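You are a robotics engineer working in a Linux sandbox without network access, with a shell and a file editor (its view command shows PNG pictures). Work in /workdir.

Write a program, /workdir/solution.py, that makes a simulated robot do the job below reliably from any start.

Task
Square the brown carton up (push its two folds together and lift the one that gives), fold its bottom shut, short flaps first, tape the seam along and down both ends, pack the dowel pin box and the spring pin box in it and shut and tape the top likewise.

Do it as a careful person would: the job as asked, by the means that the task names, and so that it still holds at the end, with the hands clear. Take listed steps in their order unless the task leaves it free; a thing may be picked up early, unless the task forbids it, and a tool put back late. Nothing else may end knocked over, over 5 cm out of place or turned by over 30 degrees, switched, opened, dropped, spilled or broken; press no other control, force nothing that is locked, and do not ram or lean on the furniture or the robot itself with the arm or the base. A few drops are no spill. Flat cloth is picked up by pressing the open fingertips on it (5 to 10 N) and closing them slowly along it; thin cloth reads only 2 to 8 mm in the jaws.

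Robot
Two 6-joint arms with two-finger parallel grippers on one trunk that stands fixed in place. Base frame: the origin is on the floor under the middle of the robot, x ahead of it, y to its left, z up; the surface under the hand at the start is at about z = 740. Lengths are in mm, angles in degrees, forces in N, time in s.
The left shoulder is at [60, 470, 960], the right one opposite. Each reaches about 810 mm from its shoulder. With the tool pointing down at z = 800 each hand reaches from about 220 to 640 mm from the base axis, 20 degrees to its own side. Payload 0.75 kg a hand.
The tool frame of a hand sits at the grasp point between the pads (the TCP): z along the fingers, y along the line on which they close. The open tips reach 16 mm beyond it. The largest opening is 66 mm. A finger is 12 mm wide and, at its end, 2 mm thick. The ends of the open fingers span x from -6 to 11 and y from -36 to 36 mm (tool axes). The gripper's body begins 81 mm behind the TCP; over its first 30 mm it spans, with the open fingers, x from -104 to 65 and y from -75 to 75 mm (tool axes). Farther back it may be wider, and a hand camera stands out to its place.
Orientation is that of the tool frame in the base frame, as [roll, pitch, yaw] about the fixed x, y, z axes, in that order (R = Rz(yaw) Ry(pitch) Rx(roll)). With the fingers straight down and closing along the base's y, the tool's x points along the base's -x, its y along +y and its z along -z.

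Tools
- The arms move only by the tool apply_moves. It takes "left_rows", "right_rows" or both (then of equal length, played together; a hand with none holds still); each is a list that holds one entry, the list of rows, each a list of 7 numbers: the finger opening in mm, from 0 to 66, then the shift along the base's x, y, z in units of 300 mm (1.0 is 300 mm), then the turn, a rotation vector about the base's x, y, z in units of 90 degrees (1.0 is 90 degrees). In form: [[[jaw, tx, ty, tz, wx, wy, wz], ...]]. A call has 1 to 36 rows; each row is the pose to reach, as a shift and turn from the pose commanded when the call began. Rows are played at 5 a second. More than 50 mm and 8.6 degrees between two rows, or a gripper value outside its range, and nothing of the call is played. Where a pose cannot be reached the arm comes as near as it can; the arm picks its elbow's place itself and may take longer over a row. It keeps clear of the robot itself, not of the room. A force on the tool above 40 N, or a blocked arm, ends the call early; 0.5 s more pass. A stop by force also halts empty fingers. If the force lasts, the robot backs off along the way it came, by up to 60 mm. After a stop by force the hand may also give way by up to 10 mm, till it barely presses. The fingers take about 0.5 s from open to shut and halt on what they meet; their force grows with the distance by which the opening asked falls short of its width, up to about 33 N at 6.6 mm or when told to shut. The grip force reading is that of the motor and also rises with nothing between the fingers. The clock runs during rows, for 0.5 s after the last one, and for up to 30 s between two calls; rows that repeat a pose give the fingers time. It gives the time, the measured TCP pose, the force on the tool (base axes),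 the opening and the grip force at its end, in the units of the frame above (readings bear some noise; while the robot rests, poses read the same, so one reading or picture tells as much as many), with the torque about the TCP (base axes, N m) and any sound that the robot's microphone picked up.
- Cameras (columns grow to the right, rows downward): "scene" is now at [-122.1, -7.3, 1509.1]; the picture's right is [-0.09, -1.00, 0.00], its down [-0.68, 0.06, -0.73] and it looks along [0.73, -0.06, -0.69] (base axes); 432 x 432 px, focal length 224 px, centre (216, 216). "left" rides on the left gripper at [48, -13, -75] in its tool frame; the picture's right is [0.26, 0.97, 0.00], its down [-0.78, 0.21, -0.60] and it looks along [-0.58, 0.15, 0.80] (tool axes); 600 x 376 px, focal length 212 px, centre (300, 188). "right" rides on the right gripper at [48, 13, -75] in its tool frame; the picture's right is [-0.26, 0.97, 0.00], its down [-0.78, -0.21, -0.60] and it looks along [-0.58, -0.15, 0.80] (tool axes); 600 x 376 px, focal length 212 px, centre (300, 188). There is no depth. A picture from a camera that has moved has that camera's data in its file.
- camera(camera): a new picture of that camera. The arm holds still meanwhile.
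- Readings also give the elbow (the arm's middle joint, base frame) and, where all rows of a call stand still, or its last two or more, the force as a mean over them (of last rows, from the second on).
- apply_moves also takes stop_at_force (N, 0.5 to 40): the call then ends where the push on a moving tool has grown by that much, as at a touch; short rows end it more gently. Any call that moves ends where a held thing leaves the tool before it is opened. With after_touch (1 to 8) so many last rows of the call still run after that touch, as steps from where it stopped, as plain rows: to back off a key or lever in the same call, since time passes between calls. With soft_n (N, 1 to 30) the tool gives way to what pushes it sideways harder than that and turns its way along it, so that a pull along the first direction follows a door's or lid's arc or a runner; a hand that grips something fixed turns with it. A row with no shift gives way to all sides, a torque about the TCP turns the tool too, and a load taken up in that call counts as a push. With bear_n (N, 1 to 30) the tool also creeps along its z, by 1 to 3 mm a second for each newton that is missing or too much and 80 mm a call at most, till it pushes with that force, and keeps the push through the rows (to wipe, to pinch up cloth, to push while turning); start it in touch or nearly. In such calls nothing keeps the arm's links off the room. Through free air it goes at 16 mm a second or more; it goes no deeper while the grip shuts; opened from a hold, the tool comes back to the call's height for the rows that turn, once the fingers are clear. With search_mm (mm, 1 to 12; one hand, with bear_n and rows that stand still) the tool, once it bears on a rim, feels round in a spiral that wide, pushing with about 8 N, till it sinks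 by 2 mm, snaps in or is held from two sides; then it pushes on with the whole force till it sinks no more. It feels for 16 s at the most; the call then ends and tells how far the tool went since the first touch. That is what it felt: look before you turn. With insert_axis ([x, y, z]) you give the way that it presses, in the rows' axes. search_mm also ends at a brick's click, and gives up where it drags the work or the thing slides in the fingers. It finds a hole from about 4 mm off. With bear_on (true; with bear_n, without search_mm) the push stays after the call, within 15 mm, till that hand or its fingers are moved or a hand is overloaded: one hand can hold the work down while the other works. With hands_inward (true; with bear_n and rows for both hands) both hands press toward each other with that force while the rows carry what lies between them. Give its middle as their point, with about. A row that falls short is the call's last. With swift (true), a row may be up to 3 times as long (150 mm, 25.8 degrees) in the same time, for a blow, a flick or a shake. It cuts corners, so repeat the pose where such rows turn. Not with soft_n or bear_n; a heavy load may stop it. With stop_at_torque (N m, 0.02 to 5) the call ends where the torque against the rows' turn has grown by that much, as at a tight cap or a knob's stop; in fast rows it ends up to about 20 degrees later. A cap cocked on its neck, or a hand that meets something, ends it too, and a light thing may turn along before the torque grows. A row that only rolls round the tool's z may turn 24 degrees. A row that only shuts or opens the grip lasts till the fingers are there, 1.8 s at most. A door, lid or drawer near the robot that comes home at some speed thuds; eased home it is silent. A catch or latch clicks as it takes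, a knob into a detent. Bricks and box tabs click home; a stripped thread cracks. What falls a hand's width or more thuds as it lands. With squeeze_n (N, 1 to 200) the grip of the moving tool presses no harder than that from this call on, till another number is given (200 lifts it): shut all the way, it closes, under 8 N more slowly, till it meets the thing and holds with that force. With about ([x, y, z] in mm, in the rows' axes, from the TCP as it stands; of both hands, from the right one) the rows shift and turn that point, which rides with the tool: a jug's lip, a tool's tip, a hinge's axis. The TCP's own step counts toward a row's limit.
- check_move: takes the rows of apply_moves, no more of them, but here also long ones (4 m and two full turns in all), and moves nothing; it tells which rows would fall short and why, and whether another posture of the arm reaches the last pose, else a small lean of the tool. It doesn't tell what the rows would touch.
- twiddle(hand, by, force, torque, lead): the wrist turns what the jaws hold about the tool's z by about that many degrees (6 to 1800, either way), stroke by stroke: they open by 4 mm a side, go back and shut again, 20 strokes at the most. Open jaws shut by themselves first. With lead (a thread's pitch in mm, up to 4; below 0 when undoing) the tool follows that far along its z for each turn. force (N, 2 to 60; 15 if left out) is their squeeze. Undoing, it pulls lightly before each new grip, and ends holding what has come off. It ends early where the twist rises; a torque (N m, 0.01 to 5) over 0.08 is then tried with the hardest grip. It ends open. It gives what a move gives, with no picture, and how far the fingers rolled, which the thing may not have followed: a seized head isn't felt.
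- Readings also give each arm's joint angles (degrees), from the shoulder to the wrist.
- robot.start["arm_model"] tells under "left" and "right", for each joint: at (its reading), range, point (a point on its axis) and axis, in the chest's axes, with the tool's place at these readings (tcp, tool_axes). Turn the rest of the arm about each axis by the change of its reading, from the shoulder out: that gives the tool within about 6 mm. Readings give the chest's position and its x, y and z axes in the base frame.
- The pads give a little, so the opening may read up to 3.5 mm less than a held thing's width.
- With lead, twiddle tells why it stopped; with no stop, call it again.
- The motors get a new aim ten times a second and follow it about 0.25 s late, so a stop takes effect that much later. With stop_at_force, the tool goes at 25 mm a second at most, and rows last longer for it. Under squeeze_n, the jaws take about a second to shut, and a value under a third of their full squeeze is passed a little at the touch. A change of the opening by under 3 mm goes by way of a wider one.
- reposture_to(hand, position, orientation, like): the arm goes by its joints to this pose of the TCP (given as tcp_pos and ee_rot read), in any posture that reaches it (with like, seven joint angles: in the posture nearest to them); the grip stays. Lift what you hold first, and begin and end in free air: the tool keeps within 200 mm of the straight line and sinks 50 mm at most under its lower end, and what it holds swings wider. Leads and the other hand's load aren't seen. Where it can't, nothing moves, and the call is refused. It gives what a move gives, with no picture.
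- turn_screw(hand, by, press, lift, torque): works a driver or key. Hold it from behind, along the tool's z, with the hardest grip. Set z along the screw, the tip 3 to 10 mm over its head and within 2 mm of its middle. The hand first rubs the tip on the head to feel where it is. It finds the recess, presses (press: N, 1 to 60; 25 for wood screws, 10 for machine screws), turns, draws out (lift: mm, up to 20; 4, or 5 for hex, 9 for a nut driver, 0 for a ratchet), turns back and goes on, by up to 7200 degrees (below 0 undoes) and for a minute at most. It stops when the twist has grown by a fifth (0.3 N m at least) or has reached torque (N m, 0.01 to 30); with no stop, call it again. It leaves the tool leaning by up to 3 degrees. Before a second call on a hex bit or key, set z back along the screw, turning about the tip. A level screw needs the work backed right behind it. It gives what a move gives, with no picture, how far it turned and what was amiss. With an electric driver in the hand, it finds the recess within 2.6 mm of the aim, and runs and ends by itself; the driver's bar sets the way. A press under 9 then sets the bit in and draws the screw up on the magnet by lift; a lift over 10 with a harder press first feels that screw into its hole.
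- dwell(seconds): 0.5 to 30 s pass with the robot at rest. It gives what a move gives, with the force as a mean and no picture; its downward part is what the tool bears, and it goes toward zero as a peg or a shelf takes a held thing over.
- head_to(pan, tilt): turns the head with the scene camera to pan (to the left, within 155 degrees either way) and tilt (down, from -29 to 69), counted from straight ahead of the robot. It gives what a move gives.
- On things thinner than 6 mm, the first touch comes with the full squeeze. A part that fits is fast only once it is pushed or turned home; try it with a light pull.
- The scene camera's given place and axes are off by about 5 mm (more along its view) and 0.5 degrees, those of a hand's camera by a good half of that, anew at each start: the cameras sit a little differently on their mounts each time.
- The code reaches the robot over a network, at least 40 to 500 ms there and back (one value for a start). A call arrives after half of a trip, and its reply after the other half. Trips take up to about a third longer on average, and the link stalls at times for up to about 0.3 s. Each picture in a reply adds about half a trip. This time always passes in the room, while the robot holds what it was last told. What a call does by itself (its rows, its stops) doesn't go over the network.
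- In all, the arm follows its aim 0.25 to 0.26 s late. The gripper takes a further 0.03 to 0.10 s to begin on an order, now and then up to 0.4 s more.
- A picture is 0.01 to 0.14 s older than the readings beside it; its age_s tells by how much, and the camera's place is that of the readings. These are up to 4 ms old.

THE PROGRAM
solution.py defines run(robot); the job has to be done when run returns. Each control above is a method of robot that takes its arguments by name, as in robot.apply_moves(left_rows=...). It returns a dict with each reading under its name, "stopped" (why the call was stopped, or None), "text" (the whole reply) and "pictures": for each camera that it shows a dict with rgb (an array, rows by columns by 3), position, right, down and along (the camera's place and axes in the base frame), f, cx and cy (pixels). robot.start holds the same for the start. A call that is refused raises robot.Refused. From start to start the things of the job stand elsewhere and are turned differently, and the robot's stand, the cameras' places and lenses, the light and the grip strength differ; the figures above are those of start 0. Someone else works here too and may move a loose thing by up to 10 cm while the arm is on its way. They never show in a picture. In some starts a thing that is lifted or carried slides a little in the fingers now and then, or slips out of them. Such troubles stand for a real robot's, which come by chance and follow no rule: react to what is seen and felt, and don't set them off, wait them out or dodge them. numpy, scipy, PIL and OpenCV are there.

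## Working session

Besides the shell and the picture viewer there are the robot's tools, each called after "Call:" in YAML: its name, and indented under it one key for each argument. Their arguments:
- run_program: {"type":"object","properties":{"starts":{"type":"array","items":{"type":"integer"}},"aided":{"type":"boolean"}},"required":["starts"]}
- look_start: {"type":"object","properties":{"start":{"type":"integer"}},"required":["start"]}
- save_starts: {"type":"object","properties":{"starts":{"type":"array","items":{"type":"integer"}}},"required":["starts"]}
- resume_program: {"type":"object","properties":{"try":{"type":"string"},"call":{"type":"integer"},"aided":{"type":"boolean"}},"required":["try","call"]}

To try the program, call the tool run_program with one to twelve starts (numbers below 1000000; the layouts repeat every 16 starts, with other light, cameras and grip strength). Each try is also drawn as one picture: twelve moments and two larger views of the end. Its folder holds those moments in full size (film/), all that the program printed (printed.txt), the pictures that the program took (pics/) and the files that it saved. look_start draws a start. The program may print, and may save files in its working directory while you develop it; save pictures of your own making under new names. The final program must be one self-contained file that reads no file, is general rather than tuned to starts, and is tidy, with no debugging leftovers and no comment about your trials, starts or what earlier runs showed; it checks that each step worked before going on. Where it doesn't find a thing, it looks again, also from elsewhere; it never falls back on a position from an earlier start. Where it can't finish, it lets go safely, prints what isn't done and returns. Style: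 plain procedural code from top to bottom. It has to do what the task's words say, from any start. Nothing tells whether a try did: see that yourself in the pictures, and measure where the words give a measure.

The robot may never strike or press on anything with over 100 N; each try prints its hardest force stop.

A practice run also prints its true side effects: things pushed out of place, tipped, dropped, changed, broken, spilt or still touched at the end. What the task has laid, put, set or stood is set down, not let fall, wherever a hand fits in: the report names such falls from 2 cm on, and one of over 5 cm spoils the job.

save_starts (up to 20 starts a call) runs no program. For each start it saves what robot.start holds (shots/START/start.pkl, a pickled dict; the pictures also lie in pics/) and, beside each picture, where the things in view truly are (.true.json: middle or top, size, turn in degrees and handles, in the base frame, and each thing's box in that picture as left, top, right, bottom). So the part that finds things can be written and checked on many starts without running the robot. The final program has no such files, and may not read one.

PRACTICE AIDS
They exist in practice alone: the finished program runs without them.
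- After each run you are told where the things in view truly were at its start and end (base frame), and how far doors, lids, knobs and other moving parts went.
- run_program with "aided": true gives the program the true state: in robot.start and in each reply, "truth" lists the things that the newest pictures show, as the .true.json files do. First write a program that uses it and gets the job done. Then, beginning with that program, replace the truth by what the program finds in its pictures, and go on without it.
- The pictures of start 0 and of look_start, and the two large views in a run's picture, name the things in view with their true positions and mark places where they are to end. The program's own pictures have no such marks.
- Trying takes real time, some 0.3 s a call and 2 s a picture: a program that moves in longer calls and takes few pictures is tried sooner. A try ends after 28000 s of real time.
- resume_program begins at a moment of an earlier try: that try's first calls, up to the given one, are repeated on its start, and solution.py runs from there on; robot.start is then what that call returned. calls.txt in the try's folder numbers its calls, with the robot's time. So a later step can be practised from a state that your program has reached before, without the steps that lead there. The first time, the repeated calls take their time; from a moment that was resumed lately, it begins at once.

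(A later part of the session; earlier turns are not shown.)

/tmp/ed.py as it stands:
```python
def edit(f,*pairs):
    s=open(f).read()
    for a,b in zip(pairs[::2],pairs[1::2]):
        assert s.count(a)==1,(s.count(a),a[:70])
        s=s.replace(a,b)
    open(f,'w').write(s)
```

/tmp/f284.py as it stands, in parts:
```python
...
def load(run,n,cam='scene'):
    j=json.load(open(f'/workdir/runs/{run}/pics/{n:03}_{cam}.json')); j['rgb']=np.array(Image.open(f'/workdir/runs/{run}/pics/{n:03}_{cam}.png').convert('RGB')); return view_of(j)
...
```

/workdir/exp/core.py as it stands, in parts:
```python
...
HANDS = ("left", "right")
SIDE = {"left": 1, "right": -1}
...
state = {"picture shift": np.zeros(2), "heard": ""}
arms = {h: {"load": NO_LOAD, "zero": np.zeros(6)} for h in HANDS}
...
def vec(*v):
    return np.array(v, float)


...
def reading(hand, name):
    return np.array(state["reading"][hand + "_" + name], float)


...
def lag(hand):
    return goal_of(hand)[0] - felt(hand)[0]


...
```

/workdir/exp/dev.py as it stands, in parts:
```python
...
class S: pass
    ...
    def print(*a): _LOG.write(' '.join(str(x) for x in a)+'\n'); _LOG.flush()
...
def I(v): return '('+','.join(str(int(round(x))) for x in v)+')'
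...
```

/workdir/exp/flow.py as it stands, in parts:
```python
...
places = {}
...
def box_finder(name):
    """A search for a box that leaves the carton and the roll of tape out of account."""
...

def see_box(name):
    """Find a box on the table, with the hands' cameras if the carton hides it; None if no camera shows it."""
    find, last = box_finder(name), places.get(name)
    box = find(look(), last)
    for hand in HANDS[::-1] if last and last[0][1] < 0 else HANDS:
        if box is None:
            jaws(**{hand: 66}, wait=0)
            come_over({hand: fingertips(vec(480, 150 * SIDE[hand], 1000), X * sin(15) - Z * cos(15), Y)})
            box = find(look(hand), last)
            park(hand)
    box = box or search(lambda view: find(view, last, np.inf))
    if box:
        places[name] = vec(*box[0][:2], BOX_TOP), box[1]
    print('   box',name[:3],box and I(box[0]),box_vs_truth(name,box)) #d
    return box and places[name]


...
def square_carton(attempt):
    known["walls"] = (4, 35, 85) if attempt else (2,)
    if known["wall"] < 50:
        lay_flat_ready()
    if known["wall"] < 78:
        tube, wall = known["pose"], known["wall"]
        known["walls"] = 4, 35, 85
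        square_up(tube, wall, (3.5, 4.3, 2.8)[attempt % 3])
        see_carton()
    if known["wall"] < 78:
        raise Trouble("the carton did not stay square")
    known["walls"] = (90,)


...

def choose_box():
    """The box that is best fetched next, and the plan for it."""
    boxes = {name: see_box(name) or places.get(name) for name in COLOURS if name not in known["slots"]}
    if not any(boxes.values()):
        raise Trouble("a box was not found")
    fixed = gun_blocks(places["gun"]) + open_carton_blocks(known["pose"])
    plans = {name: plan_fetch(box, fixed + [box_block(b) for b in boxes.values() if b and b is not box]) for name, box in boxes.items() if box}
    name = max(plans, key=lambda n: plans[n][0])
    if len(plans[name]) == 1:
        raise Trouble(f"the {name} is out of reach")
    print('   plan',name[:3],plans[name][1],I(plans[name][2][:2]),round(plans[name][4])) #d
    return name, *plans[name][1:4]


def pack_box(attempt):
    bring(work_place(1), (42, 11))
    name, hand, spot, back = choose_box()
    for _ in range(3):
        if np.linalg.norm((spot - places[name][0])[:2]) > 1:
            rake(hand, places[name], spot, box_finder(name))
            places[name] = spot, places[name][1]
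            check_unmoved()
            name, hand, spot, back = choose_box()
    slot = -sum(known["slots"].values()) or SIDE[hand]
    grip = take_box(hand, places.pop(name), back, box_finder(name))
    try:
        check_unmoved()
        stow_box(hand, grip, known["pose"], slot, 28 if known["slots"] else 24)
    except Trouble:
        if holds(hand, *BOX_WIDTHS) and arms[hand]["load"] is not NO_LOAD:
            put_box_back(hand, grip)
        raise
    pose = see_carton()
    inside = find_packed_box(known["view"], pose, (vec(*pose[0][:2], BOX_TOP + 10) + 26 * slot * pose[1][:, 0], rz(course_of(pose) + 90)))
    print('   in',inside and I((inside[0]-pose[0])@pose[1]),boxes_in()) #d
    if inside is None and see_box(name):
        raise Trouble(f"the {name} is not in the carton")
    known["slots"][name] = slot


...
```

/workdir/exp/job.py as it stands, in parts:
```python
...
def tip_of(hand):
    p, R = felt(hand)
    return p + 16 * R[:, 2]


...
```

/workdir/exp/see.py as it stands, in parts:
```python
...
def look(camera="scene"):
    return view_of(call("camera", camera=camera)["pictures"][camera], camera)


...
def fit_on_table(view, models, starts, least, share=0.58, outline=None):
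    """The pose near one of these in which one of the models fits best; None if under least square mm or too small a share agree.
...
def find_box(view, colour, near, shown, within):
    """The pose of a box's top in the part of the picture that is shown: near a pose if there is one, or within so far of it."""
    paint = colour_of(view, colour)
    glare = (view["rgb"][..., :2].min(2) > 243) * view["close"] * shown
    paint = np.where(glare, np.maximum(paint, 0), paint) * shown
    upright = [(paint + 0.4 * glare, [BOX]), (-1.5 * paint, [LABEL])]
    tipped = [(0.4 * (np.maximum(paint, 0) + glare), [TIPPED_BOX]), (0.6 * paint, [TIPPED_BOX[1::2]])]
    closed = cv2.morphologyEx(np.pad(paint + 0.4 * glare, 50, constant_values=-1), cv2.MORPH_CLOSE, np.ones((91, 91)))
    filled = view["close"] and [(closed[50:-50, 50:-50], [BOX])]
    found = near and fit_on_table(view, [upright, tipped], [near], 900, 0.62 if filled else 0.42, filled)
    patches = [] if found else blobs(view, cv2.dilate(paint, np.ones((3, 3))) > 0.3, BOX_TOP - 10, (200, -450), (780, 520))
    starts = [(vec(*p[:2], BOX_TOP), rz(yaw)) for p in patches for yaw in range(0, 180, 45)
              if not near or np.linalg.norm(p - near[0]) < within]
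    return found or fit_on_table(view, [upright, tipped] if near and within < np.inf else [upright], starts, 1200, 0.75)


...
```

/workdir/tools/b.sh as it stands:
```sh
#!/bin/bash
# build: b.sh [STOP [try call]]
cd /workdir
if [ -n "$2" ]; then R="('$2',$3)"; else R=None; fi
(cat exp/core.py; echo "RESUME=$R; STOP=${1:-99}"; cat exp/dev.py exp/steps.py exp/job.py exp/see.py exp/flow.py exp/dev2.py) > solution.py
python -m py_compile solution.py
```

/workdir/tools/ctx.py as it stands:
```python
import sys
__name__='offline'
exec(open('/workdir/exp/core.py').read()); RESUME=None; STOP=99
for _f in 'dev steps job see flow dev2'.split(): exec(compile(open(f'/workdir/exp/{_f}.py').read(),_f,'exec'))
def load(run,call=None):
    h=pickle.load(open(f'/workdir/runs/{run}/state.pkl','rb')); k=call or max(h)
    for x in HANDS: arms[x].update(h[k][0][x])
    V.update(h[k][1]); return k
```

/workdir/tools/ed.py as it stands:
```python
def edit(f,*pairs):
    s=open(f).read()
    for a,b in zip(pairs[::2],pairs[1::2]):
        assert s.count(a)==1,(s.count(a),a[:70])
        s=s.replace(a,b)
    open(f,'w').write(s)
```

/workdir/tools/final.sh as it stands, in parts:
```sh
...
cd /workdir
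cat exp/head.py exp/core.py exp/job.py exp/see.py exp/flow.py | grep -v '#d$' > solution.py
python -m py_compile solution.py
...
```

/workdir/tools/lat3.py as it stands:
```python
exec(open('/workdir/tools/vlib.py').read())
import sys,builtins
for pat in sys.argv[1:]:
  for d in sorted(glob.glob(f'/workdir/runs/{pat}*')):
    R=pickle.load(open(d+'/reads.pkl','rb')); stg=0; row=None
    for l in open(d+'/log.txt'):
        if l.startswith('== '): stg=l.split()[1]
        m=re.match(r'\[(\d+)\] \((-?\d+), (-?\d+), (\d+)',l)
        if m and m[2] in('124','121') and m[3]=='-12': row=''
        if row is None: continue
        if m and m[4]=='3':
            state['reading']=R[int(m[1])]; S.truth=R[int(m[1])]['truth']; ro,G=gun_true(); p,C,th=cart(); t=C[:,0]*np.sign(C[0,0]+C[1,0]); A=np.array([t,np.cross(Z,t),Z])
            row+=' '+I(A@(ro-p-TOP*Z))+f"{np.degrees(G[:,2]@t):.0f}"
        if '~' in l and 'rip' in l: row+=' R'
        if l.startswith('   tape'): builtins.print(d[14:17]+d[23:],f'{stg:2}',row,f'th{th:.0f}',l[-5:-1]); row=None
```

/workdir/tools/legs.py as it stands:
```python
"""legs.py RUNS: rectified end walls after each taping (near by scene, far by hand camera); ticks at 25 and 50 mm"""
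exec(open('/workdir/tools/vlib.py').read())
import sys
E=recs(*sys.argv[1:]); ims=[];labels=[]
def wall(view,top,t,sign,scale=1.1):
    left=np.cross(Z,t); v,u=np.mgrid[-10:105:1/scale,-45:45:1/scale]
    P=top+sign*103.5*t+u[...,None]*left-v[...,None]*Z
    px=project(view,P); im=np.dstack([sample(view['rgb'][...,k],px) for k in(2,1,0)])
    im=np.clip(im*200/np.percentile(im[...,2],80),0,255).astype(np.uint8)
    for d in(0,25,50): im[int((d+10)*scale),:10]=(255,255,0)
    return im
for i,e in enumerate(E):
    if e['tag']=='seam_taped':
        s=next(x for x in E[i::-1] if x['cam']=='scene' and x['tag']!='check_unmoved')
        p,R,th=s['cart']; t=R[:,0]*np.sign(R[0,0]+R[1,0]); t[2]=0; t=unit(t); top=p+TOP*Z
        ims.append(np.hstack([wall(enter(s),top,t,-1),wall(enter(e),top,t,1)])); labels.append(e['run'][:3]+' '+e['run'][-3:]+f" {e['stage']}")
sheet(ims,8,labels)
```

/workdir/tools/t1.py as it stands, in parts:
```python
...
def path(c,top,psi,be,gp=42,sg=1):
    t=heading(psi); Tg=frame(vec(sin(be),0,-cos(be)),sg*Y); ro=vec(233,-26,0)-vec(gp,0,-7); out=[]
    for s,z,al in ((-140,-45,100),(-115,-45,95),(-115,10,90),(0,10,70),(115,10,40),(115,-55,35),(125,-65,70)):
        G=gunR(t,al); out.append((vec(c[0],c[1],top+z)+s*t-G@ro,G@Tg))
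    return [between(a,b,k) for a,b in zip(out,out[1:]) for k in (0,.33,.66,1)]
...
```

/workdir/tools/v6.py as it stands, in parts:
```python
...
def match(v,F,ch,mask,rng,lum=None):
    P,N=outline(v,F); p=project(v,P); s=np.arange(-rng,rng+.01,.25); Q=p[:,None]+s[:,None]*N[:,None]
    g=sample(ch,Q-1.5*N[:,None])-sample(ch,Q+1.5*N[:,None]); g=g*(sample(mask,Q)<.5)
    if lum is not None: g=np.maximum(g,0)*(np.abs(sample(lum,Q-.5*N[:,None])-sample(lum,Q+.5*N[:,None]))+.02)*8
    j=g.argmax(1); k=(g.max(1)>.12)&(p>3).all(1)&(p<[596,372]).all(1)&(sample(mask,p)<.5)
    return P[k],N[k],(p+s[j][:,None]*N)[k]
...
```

View /workdir/view/a.png

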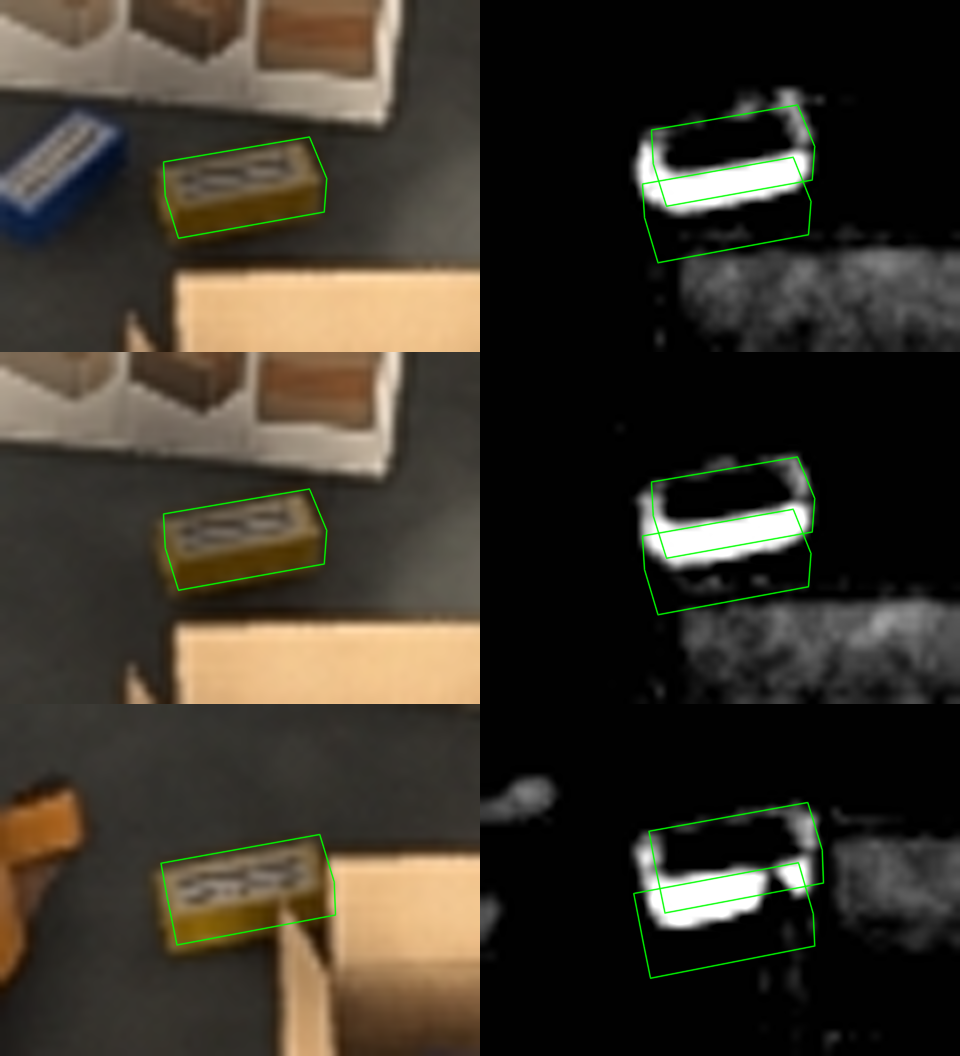

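```bash
cd /workdir; python - <<'EOF'
exec(open('/workdir/tools/ed.py').read())
edit('exp/see.py','''    found = near and fit_on_table(view, [upright, tipped], [near], 900, 0.62 if filled else 0.42, filled)
''','''    models = [upright, tipped] if view["close"] else [upright]
    found = near and fit_on_table(view, models, [near], 900, 0.62 if filled else 0.42, filled)
''','''[upright, tipped] if near and within < np.inf else [upright], starts, 1200, 0.75)''','''models if near else [upright], starts, 1200, 0.75)''')
edit('exp/flow.py','''def see_box(name):
    """Find a box on the table, with the hands' cameras if the carton hides it; None if no camera shows it."""
    find, last = box_finder(name), places.get(name)
    box = find(look(), last)
''','''def see_box(name, closely=False):
    """Find a box on the table, with the hands' cameras if asked to or if the carton hides it; None if no camera shows it."""
    find, last = box_finder(name), places.get(name)
    box, ahead = None if closely else find(look(), last), np.clip(last[0][0] - 80, 420, 480) if last else 480
''','''vec(480, 150 * SIDE[hand], 1000)''','''vec(ahead, 150 * SIDE[hand], 1000)''',
'''def choose_box():''','''def choose_box(closely):''','''see_box(name) or places.get(name) for''','''see_box(name, closely) or places.get(name) for''',
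'''    name, hand, spot, back = choose_box()
    for _''','''    closely = attempt in (1, 2, 4)
    name, hand, spot, back = choose_box(closely)
    for _''','''            name, hand, spot, back = choose_box()''','''            name, hand, spot, back = choose_box(closely)''')
EOF
for s in 295 300; do awk '/^== 3/{p=0} /^== 2/{p=1} p' runs/104_start$s/log.txt | cut -c1-140; grep zeros runs/104_start$s/log.txt; done; grep -h ' push (' runs/10[014]*/log.txt | awk '{print $3,$4}' | tr '\n' ' '
```

```text
== 2 squaring the carton up @68
Trouble while squaring the carton up: the fingers did not meet the folds
    at square_carton:2045 square_up:721 call 87
   fit (346,-124,90,2,0,0,0,0) 0.00 | e(3,2,0) z747 th2 
Trouble while squaring the carton up: the fingers did not meet the folds
    at square_carton:2045 square_up:721 call 114
   fit (345,-137,89,4,0,0,0,0) 0.00 | e(2,2,-1) z746 th2 
[141] push (735,737) (0,0): L (349,42,758) d(2,-1,10) F(2,14,-1) R (340,-317,760) d(-2,1,4) F(-3,-17,-1)
   span 352 336
[155] arc 129 h 113: R (338,-91,866) d(-7,-3,2) F(-8,-15,5)
   fit (344,-72,89,84,0,0,0,0) 0.02 | e(3,2,0) z813 th85 
   zeros [ 0.4  0.5  0.7 -0.8 -3.1  1.4] [-0.6  0.4 -0.1  0.7 -1.3  1.3] [1.  0.3] 17.7
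== 2 squaring the carton up @69
Trouble while squaring the carton up: the fingers did not meet the folds
    at square_carton:2045 square_up:721 call 88
   fit (341,-131,91,2,0,0,0,0) 0.02 | e(2,-1,0) z746 th2 
Trouble while squaring the carton up: the fingers did not meet the folds
    at square_carton:2045 square_up:721 call 115
   fit (342,-144,91,2,0,0,0,0) 0.03 | e(2,-2,0) z746 th2 
[133] slid: L (317,-8,766) d(-3,-3,0) F(9,-19,0) R (317,-240,768) d(-3,-5,2) F(-5,-10,11)
   fit (344,-119,90,2,0,0,0,0) 0.02 | e(1,0,0) z746 th2 
[158] push (736,737) (-2,2): L (336,59,750) d(-7,-1,2) F(-6,25,9) R (357,-301,765) d(12,-3,9) F(3,-20,-1)
   span 349 333
[172] arc 129 h 109: R (346,-76,866) d(1,-8,2) F(-6,-15,5)
   fit (340,-49,91,85,0,0,0,0) 0.01 | e(1,2,1) z813 th89 
   zeros [-1.2  0.4 -0.1  2.3 -0.4 -1. ] [ 0.6  0.5  0.1 -2.1 -2.   0.4] [-0.4 -1.9] 11.4
(733,739) (1,-1): (733,736) (0,0): (737,736) (-1,1): (736,737) (-2,2): (742,736) (-3,3): (735,736) (-1,1): (734,736) (-1,1): (733,735) (0,0): (733,739) (1,-1): (733,737) (1,-1): (737,736) (-1,1): (742,736) (-4,4): (732,735) (1,-1): (736,734) (3,-3): (735,738) (-2,2): (735,734) (3,-3): (734,737) (1,-1): (733,735) (2,-2): (738,736) (-2,2): (738,736) (-2,2): (736,736) (-2,2): (735,737) (0,0): (735,735) (2,-2): (736,737) (-2,2): 
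```

```bash
cd /workdir; cat > /tmp/sq2.py <<'EOF'
exec(open('/workdir/tools/vlib.py').read())
import sys,builtins
d=sys.argv[1]; R=pickle.load(open(f'/workdir/runs/{d}/reads.pkl','rb')); H=pickle.load(open(f'/workdir/runs/{d}/state.pkl','rb'))
for a,b in zip(sys.argv[2::2],sys.argv[3::2]):
  for k in range(int(a),int(b)+1):
    if 'left_tcp_pos' not in R[k]: continue
    state['reading']=R[k]
    for h in HANDS: arms[h].update(H[k][0][h])
    T=R[k]['truth']; c=T.get('back wall',{})
    builtins.print(k,' '.join(f"{h[0]} {I(tip_of(h))} lag{I(lag(h))} F{I(reading(h,'force'))}" for h in HANDS),c.get('centre'),c.get('now'))
  builtins.print()
EOF
python /tmp/sq2.py 104_start295 77 87 133 142; python /tmp/sq2.py 104_start300 79 88
```

```text
77 l (343,78,740) lag(1,2,-2) F(-7,6,6) r (347,-307,738) lag(-1,1,0) F(-6,-2,7) [342.0, -185.0, 751.0] 178.0
78 l (343,78,735) lag(1,2,-1) F(-6,7,6) r (348,-307,737) lag(-1,1,-2) F(-10,-4,14) [342.0, -185.0, 751.0] 178.0
79 l (344,77,735) lag(1,2,-4) F(-9,8,10) r (348,-307,737) lag(-1,1,-6) F(-16,-9,26) [342.0, -185.0, 751.0] 178.0
80 l (344,77,735) lag(0,1,0) F(-1,2,-6) r (344,-304,741) lag(3,0,4) F(7,1,-10) [342.0, -185.0, 751.0] 178.0
81 l (345,76,735) lag(-1,2,0) F(1,0,-4) r (344,-304,745) lag(2,0,0) F(6,3,-10) [342.0, -185.0, 751.0] 178.0
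82 l (346,78,735) lag(-2,-1,0) F(-2,2,-5) r (348,-303,746) lag(-1,-1,-1) F(-3,0,-7) [342.0, -185.0, 751.0] 178.0
83 l (346,66,735) lag(-2,-3,0) F(-7,10,7) r (349,-290,747) lag(-3,0,-2) F(-5,-2,-1) [342.0, -184.0, 751.0] 178.0
84 l (346,64,735) lag(-2,-5,0) F(-9,10,6) r (351,-289,748) lag(-4,3,-2) F(-4,-4,2) [342.0, -182.0, 750.0] 178.0
85 l (347,59,735) lag(-3,-4,0) F(-5,14,11) r (350,-284,747) lag(-4,2,-2) F(-6,-2,4) [343.0, -186.0, 750.0] 178.0
86 l (347,55,735) lag(-2,-4,0) F(-7,10,9) r (350,-279,748) lag(-3,1,-3) F(-4,-2,5) [343.0, -190.0, 750.0] 178.0
87 l (346,51,735) lag(-2,-3,0) F(-6,8,6) r (348,-274,748) lag(-2,0,-3) F(-6,-4,5) [343.0, -195.0, 750.0] 178.0

133 l (346,54,735) lag(1,2,-4) F(-10,8,10) r (344,-331,737) lag(-1,1,-6) F(-14,-6,25) [343.0, -209.0, 751.0] 178.0
134 l (348,53,735) lag(-1,1,0) F(0,-1,-4) r (340,-329,740) lag(2,1,4) F(7,-1,-11) [343.0, -209.0, 751.0] 178.0
135 l (348,53,735) lag(-1,1,0) F(0,0,-5) r (340,-329,743) lag(2,0,1) F(5,0,-10) [343.0, -209.0, 751.0] 178.0
136 l (347,54,735) lag(0,0,0) F(9,-8,-8) r (341,-327,743) lag(1,-1,0) F(6,-1,-9) [343.0, -209.0, 751.0] 178.0
137 l (347,41,735) lag(0,-1,-1) F(-7,7,6) r (340,-313,744) lag(2,-1,0) F(-2,-2,-5) [343.0, -207.0, 751.0] 178.0
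138 l (348,40,734) lag(-1,-4,0) F(-7,11,7) r (344,-313,744) lag(-1,3,0) F(-3,-6,0) [344.0, -207.0, 751.0] 178.0
139 l (350,39,734) lag(-4,-7,0) F(-10,20,12) r (346,-314,743) lag(-3,8,1) F(-3,-14,1) [346.0, -207.0, 750.0] 178.0
140 l (351,39,735) lag(-4,-5,0) F(3,1,0) r (346,-314,743) lag(-3,5,0) F(1,-9,0) [347.0, -207.0, 750.0] 178.0
141 l (351,39,734) lag(-4,-5,0) F(2,14,-1) r (345,-313,743) lag(-2,5,0) F(-3,-17,-1) [346.0, -207.0, 750.0] 178.0
142 l (351,39,734) lag(-4,-5,0) F(2,16,0) r (345,-311,759) lag(-2,5,-1) F(6,-20,-9) [345.0, -206.0, 766.0] 171.5

79 l (337,73,736) lag(0,1,-1) F(-6,8,6) r (343,-314,737) lag(-1,2,-3) F(-8,-5,17) [338.0, -185.0, 751.0] 178.0
80 l (337,72,736) lag(0,2,-5) F(-7,9,12) r (343,-314,737) lag(-1,2,-6) F(-13,-9,26) [338.0, -185.0, 751.0] 178.0
81 l (337,72,736) lag(0,1,0) F(0,0,-6) r (340,-310,743) lag(2,0,3) F(7,0,-9) [338.0, -185.0, 751.0] 178.0
82 l (338,71,736) lag(-1,1,-1) F(2,-1,-6) r (338,-311,744) lag(3,1,1) F(2,0,-8) [338.0, -185.0, 751.0] 178.0
83 l (338,71,737) lag(-1,1,-1) F(2,-2,-5) r (343,-309,747) lag(-2,0,-1) F(-1,-1,-6) [338.0, -185.0, 751.0] 178.0
84 l (337,58,737) lag(0,0,-1) F(-6,9,6) r (345,-295,748) lag(-4,-1,-2) F(-4,-1,0) [338.0, -185.0, 751.0] 178.0
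85 l (338,56,736) lag(-1,-2,0) F(-7,11,7) r (346,-292,748) lag(-5,0,-3) F(-3,-3,0) [339.0, -187.0, 750.0] 178.0
86 l (339,51,736) lag(-1,-1,0) F(-7,8,6) r (347,-288,748) lag(-5,0,-3) F(-6,-2,3) [341.0, -191.0, 750.0] 178.0
87 l (338,47,737) lag(-1,-1,-1) F(-6,8,6) r (348,-283,749) lag(-6,0,-3) F(-6,-3,5) [341.0, -195.0, 750.0] 178.0
88 l (337,43,737) lag(0,-1,-1) F(-5,8,5) r (347,-279,749) lag(-5,-1,-4) F(-5,-2,5) [341.0, -199.0, 750.0] 178.0
```

```bash
cd /workdir; cat > /tmp/sq3.py <<'EOF'
exec(open('/workdir/tools/vlib.py').read())
import sys,builtins
out=[]
for d in sorted(glob.glob('/workdir/runs/09[0-9]*')+glob.glob('/workdir/runs/10*')):
    if not os.path.exists(d+'/reads.pkl'): continue
    L=open(d+'/log.txt').read().splitlines(); R=None
    for i,l in enumerate(L):
        m=re.match(r'\[(\d+)\] push \((\d+),(\d+)\)',l)
        if m:
            R=R or pickle.load(open(d+'/reads.pkl','rb')); H=pickle.load(open(d+'/state.pkl','rb')); k=int(m[1]); state['reading']=R[k]
            for h in HANDS: arms[h].update(H[k][0][h])
            nxt=' '.join(L[i+1:i+4]); ok='arc' in nxt
            out.append((tip_of('right')[2]-int(m[3]),tip_of('left')[2]-int(m[2]),ok,d[14:17]+'_'+d[-3:]))
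builtins.print(' '.join(f"{a:.1f}/{b:.0f}{'' if ok else '!'+n}" for a,b,ok,n in sorted(out)))
EOF
python /tmp/sq3.py; grep -l "did not meet\|did not lift" runs/09*/log.txt runs/10*/log.txt
```

```text
4.8/0!091_218 6.4/-1 7.5/1 7.6/0 7.7/0 7.7/-0 7.7/1 7.9/1 7.9/-0 7.9/0 8.0/-0 8.0/-0 8.1/0 8.2/-0 8.2/1 8.2/0 8.2/-0 8.4/0 8.4/-0 8.6/1 8.6/0 8.6/-0 8.7/0 8.7/0 8.7/0 8.8/1 8.8/1 8.8/0 9.0/-0 9.0/1 9.0/1 9.1/0 9.2/0 9.2/-0 9.3/0 9.3/1 9.5/2 9.6/1 9.7/0 9.7/1 9.8/0 9.9/1 10.2/0 11.3/0
runs/091_start218/log.txt
runs/098_start258/log.txt
runs/104_start295/log.txt
runs/104_start300/log.txt
```

```bash
cd /workdir; sed -i 's/(3.5, 4.3, 2.8)\[attempt % 3\]/(3.1, 2.5, 3.9)[attempt % 3]/' exp/flow.py; tools/b.sh; python tools/lat3.py 104 | cut -c1-110; python tools/legs.py 104
```

```text
104288 6   (117,5,-9)-6 R (118,-1,-14)-7 (117,1,-15)-6 R (118,-1,-42)-6 th87 0.60
104288 15  (116,6,-12)-6 R (116,4,-14)-6 (116,4,-16)-5 R (115,5,-43)-5 th87 0.67
104289 6   (118,1,-13)-6 R (116,-8,-20)-3 R (116,-9,-44)-2 th87 0.57
104289 15  (116,6,-13)-5 R (115,3,-16)-3 (115,2,-18)-3 R (116,5,-47)-2 R th87 0.72
104290 6   (118,2,-14)-7 R (116,-10,-18)-4 R (116,-14,-48)-4 th87 0.61
104290 15  (116,7,-13)-6 R (115,1,-15)-6 (116,2,-16)-5 R (116,3,-47)-5 R th87 0.67
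104291 6   (123,-5,-19)-7 R (118,-8,-22)-8 R (118,-10,-52)-8 th87 0.66
104291 15  (121,-4,-21)-8 R (117,-7,-28)-8 R (117,-11,-52)-9 th88 0.61
104292 6   (118,3,-9)-6 R (117,-5,-19)-5 R (117,-5,-50)-3 th87 0.67
104292 15  (120,11,-28)-5 R (114,17,-39)-2 (115,17,-40)-1 (116,25,-74)3 th87 0.68
104293 6   (118,4,-13)-5 R (117,-2,-14)-4 R (117,-3,-39)-3 th87 0.54
104293 15  (118,4,-11)-5 R (116,1,-14)-6 R (116,0,-43)-6 R th87 0.65
104294 6   (121,3,-24)-6 R (118,2,-26)-6 R (117,-2,-54)-6 th87 0.80
104294 15  (118,0,-22)-8 R (117,-4,-26)-8 (117,-1,-28)-7 R (116,-1,-58)-7 th87 0.73
104295 6   (120,-8,-14)-9 R (118,-15,-16)-10 R (118,-16,-45)-9 th87 0.58
104295 15  (118,4,-15)-7 R (116,-3,-16)-8 (116,-1,-17)-7 R (117,-1,-43)-7 th88 0.61
104298 6   (118,-1,-15)-7 R (116,-10,-19)-6 R (117,-15,-48)-6 th87 0.63
104300 6   (122,-4,-18)-7 R (118,-4,-23)-8 R (118,-6,-51)-8 th87 0.62
104300 15  (117,12,-23)-4 R (115,13,-36)-2 R (114,13,-62)-1 R th87 0.55
```

View /workdir/view/a.png

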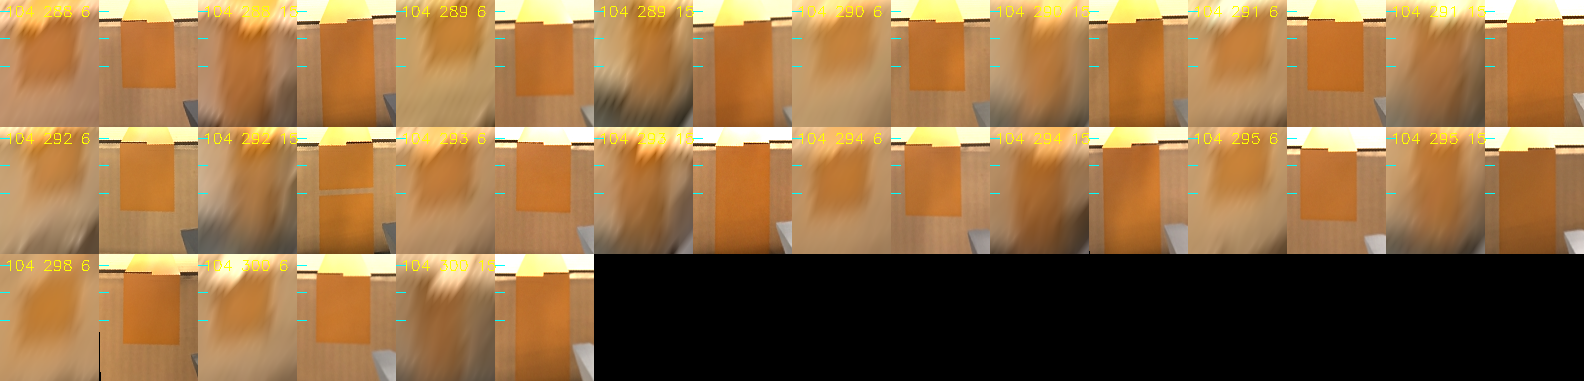

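```bash
cd /workdir; for r in 292 300; do awk '/^==/{s=$2} (s==15)' runs/104_start$r/log.txt | grep -E 'felt|hold \(' | sed -E 's/^\[[0-9]+\] //; s/, /,/g' | awk 'NR<=6||NR%3==0||/\(1[02][12],/' | cut -c1-100; echo; done
```

```text
(90,45,10,25)b(1,-1,-1) felt(89,26,46) true(84,35,51) al10 gz(-8,-2)
   hold (135,21,131) (3,0,3) true (140,15,136)(1,-2,1) (13542,14099)
(-115,60,78,25)b(1,0,-2) felt(-116,25,62) true(-103,26,64) al81 gz(-5,-2)
   hold (131,32,134) (-1,-2,3) true (133,30,132)(-3,-3,0) (7902,8653)
(-140,-62,94,-4)b(-3,4,-3) felt(-137,-8,-59) true(-132,1,-55) al95 gz(-5,-1)
(-112,-60,94,-4)b(7,-1,2) felt(-119,-3,-62) true(-116,2,-58) al93 gz(-2,-1)
(-86,-52,94,-4)b(20,-4,0) felt(-96,0,-52) true(-116,8,-53) al85 gz(-5,0)
(-86,14,94,-4)b(0,1,-3) felt(-76,-5,17) true(-76,-1,17) al93 gz(1,-1)
(-70,-8,78)b(6,8,-18) felt(-66,-8,12) true(-70,2,13) al76 gz(-3,-1)
(5,-8,54,-3)b(9,6,-15) felt(-4,-9,6) true(-16,3,11) al49 gz(-4,2)
(62,-8,8,-3)b(2,4,-14) felt(60,-7,-12) true(50,-2,13) al1 gz(-8,2)
(92,-8,4,-4)b(2,2,-14) felt(90,-6,-15) true(81,-1,12) al-4 gz(-7,2)
(116,-8,4,-4)b(-2,2,-9) felt(118,-6,-20) true(109,2,6) al-3 gz(-7,2)
(121,-12,3,-6)b(-1,1,-2) felt(125,-7,-31) true(120,10,-28) al5 gz(-5,2)
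(102,-12,3)b(-12,4,0) felt(117,-13,-33) true(114,16,-39) al8 gz(-1,-1)
(102,-12,3)b(-15,6,0) felt(117,-15,-33) true(116,16,-40) al8 gz(-1,-2)
(102,-42,3)b(-11,5,-3) felt(113,-14,-61) true(116,24,-74) al10 gz(3,-4)
(114,-44,78)b(-14,13,-14) felt(128,-22,-51) true(153,17,-43) al87 gz(8,8)
(100,110,60,200)b(-2,-1,0) felt(102,192,89) true(104,199,89) al63 gz(-1,0)

(90,45,10,25)b(2,0,-3) felt(88,25,48) true(83,28,59) al9 gz(-8,-2)
   hold (129,16,137) (4,-1,2) true (132,11,133)(2,-2,1) (12912,13839)
(-115,60,78,25)b(2,0,-2) felt(-117,25,62) true(-104,34,64) al81 gz(-4,-1)
   hold (132,33,134) (1,-1,4) true (133,33,129)(-2,-3,0) (6849,8041)
(-140,-62,94,-4)b(0,0,-1) felt(-140,-4,-61) true(-138,0,-56) al94 gz(-4,-2)
(-112,-60,94,-4)b(5,0,2) felt(-117,-4,-62) true(-115,0,-56) al94 gz(-4,-2)
(-86,-52,94,-4)b(19,-2,0) felt(-93,-2,-52) true(-116,4,-51) al85 gz(-7,-1)
(-86,14,94,-4)b(1,0,-3) felt(-75,-4,17) true(-78,3,19) al93 gz(-4,-1)
(-70,-8,78)b(6,10,-18) felt(-64,-10,9) true(-71,4,11) al76 gz(-3,0)
(5,-8,54,-3)b(7,6,-16) felt(-2,-9,4) true(-18,8,13) al49 gz(-4,4)
(62,-8,8,-3)b(1,5,-14) felt(61,-8,-14) true(49,6,12) al1 gz(-5,2)
(92,-8,4,-4)b(2,1,-14) felt(90,-5,-18) true(79,5,11) al-4 gz(-5,2)
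(116,-8,4,-4)b(-1,2,-12) felt(117,-6,-20) true(105,7,10) al-4 gz(-5,2)
(121,-12,3,-6)b(-1,-1,-3) felt(125,-5,-32) true(117,12,-23) al3 gz(-3,2)
(102,-12,3)b(-16,6,-1) felt(121,-15,-34) true(115,12,-36) al7 gz(-2,0)
(102,-42,3)b(-15,8,-4) felt(120,-17,-61) true(115,12,-62) al7 gz(-1,-1)
(100,110,60,200)b(-1,1,-1) felt(104,190,88) true(104,197,88) al62 gz(-3,1)
```

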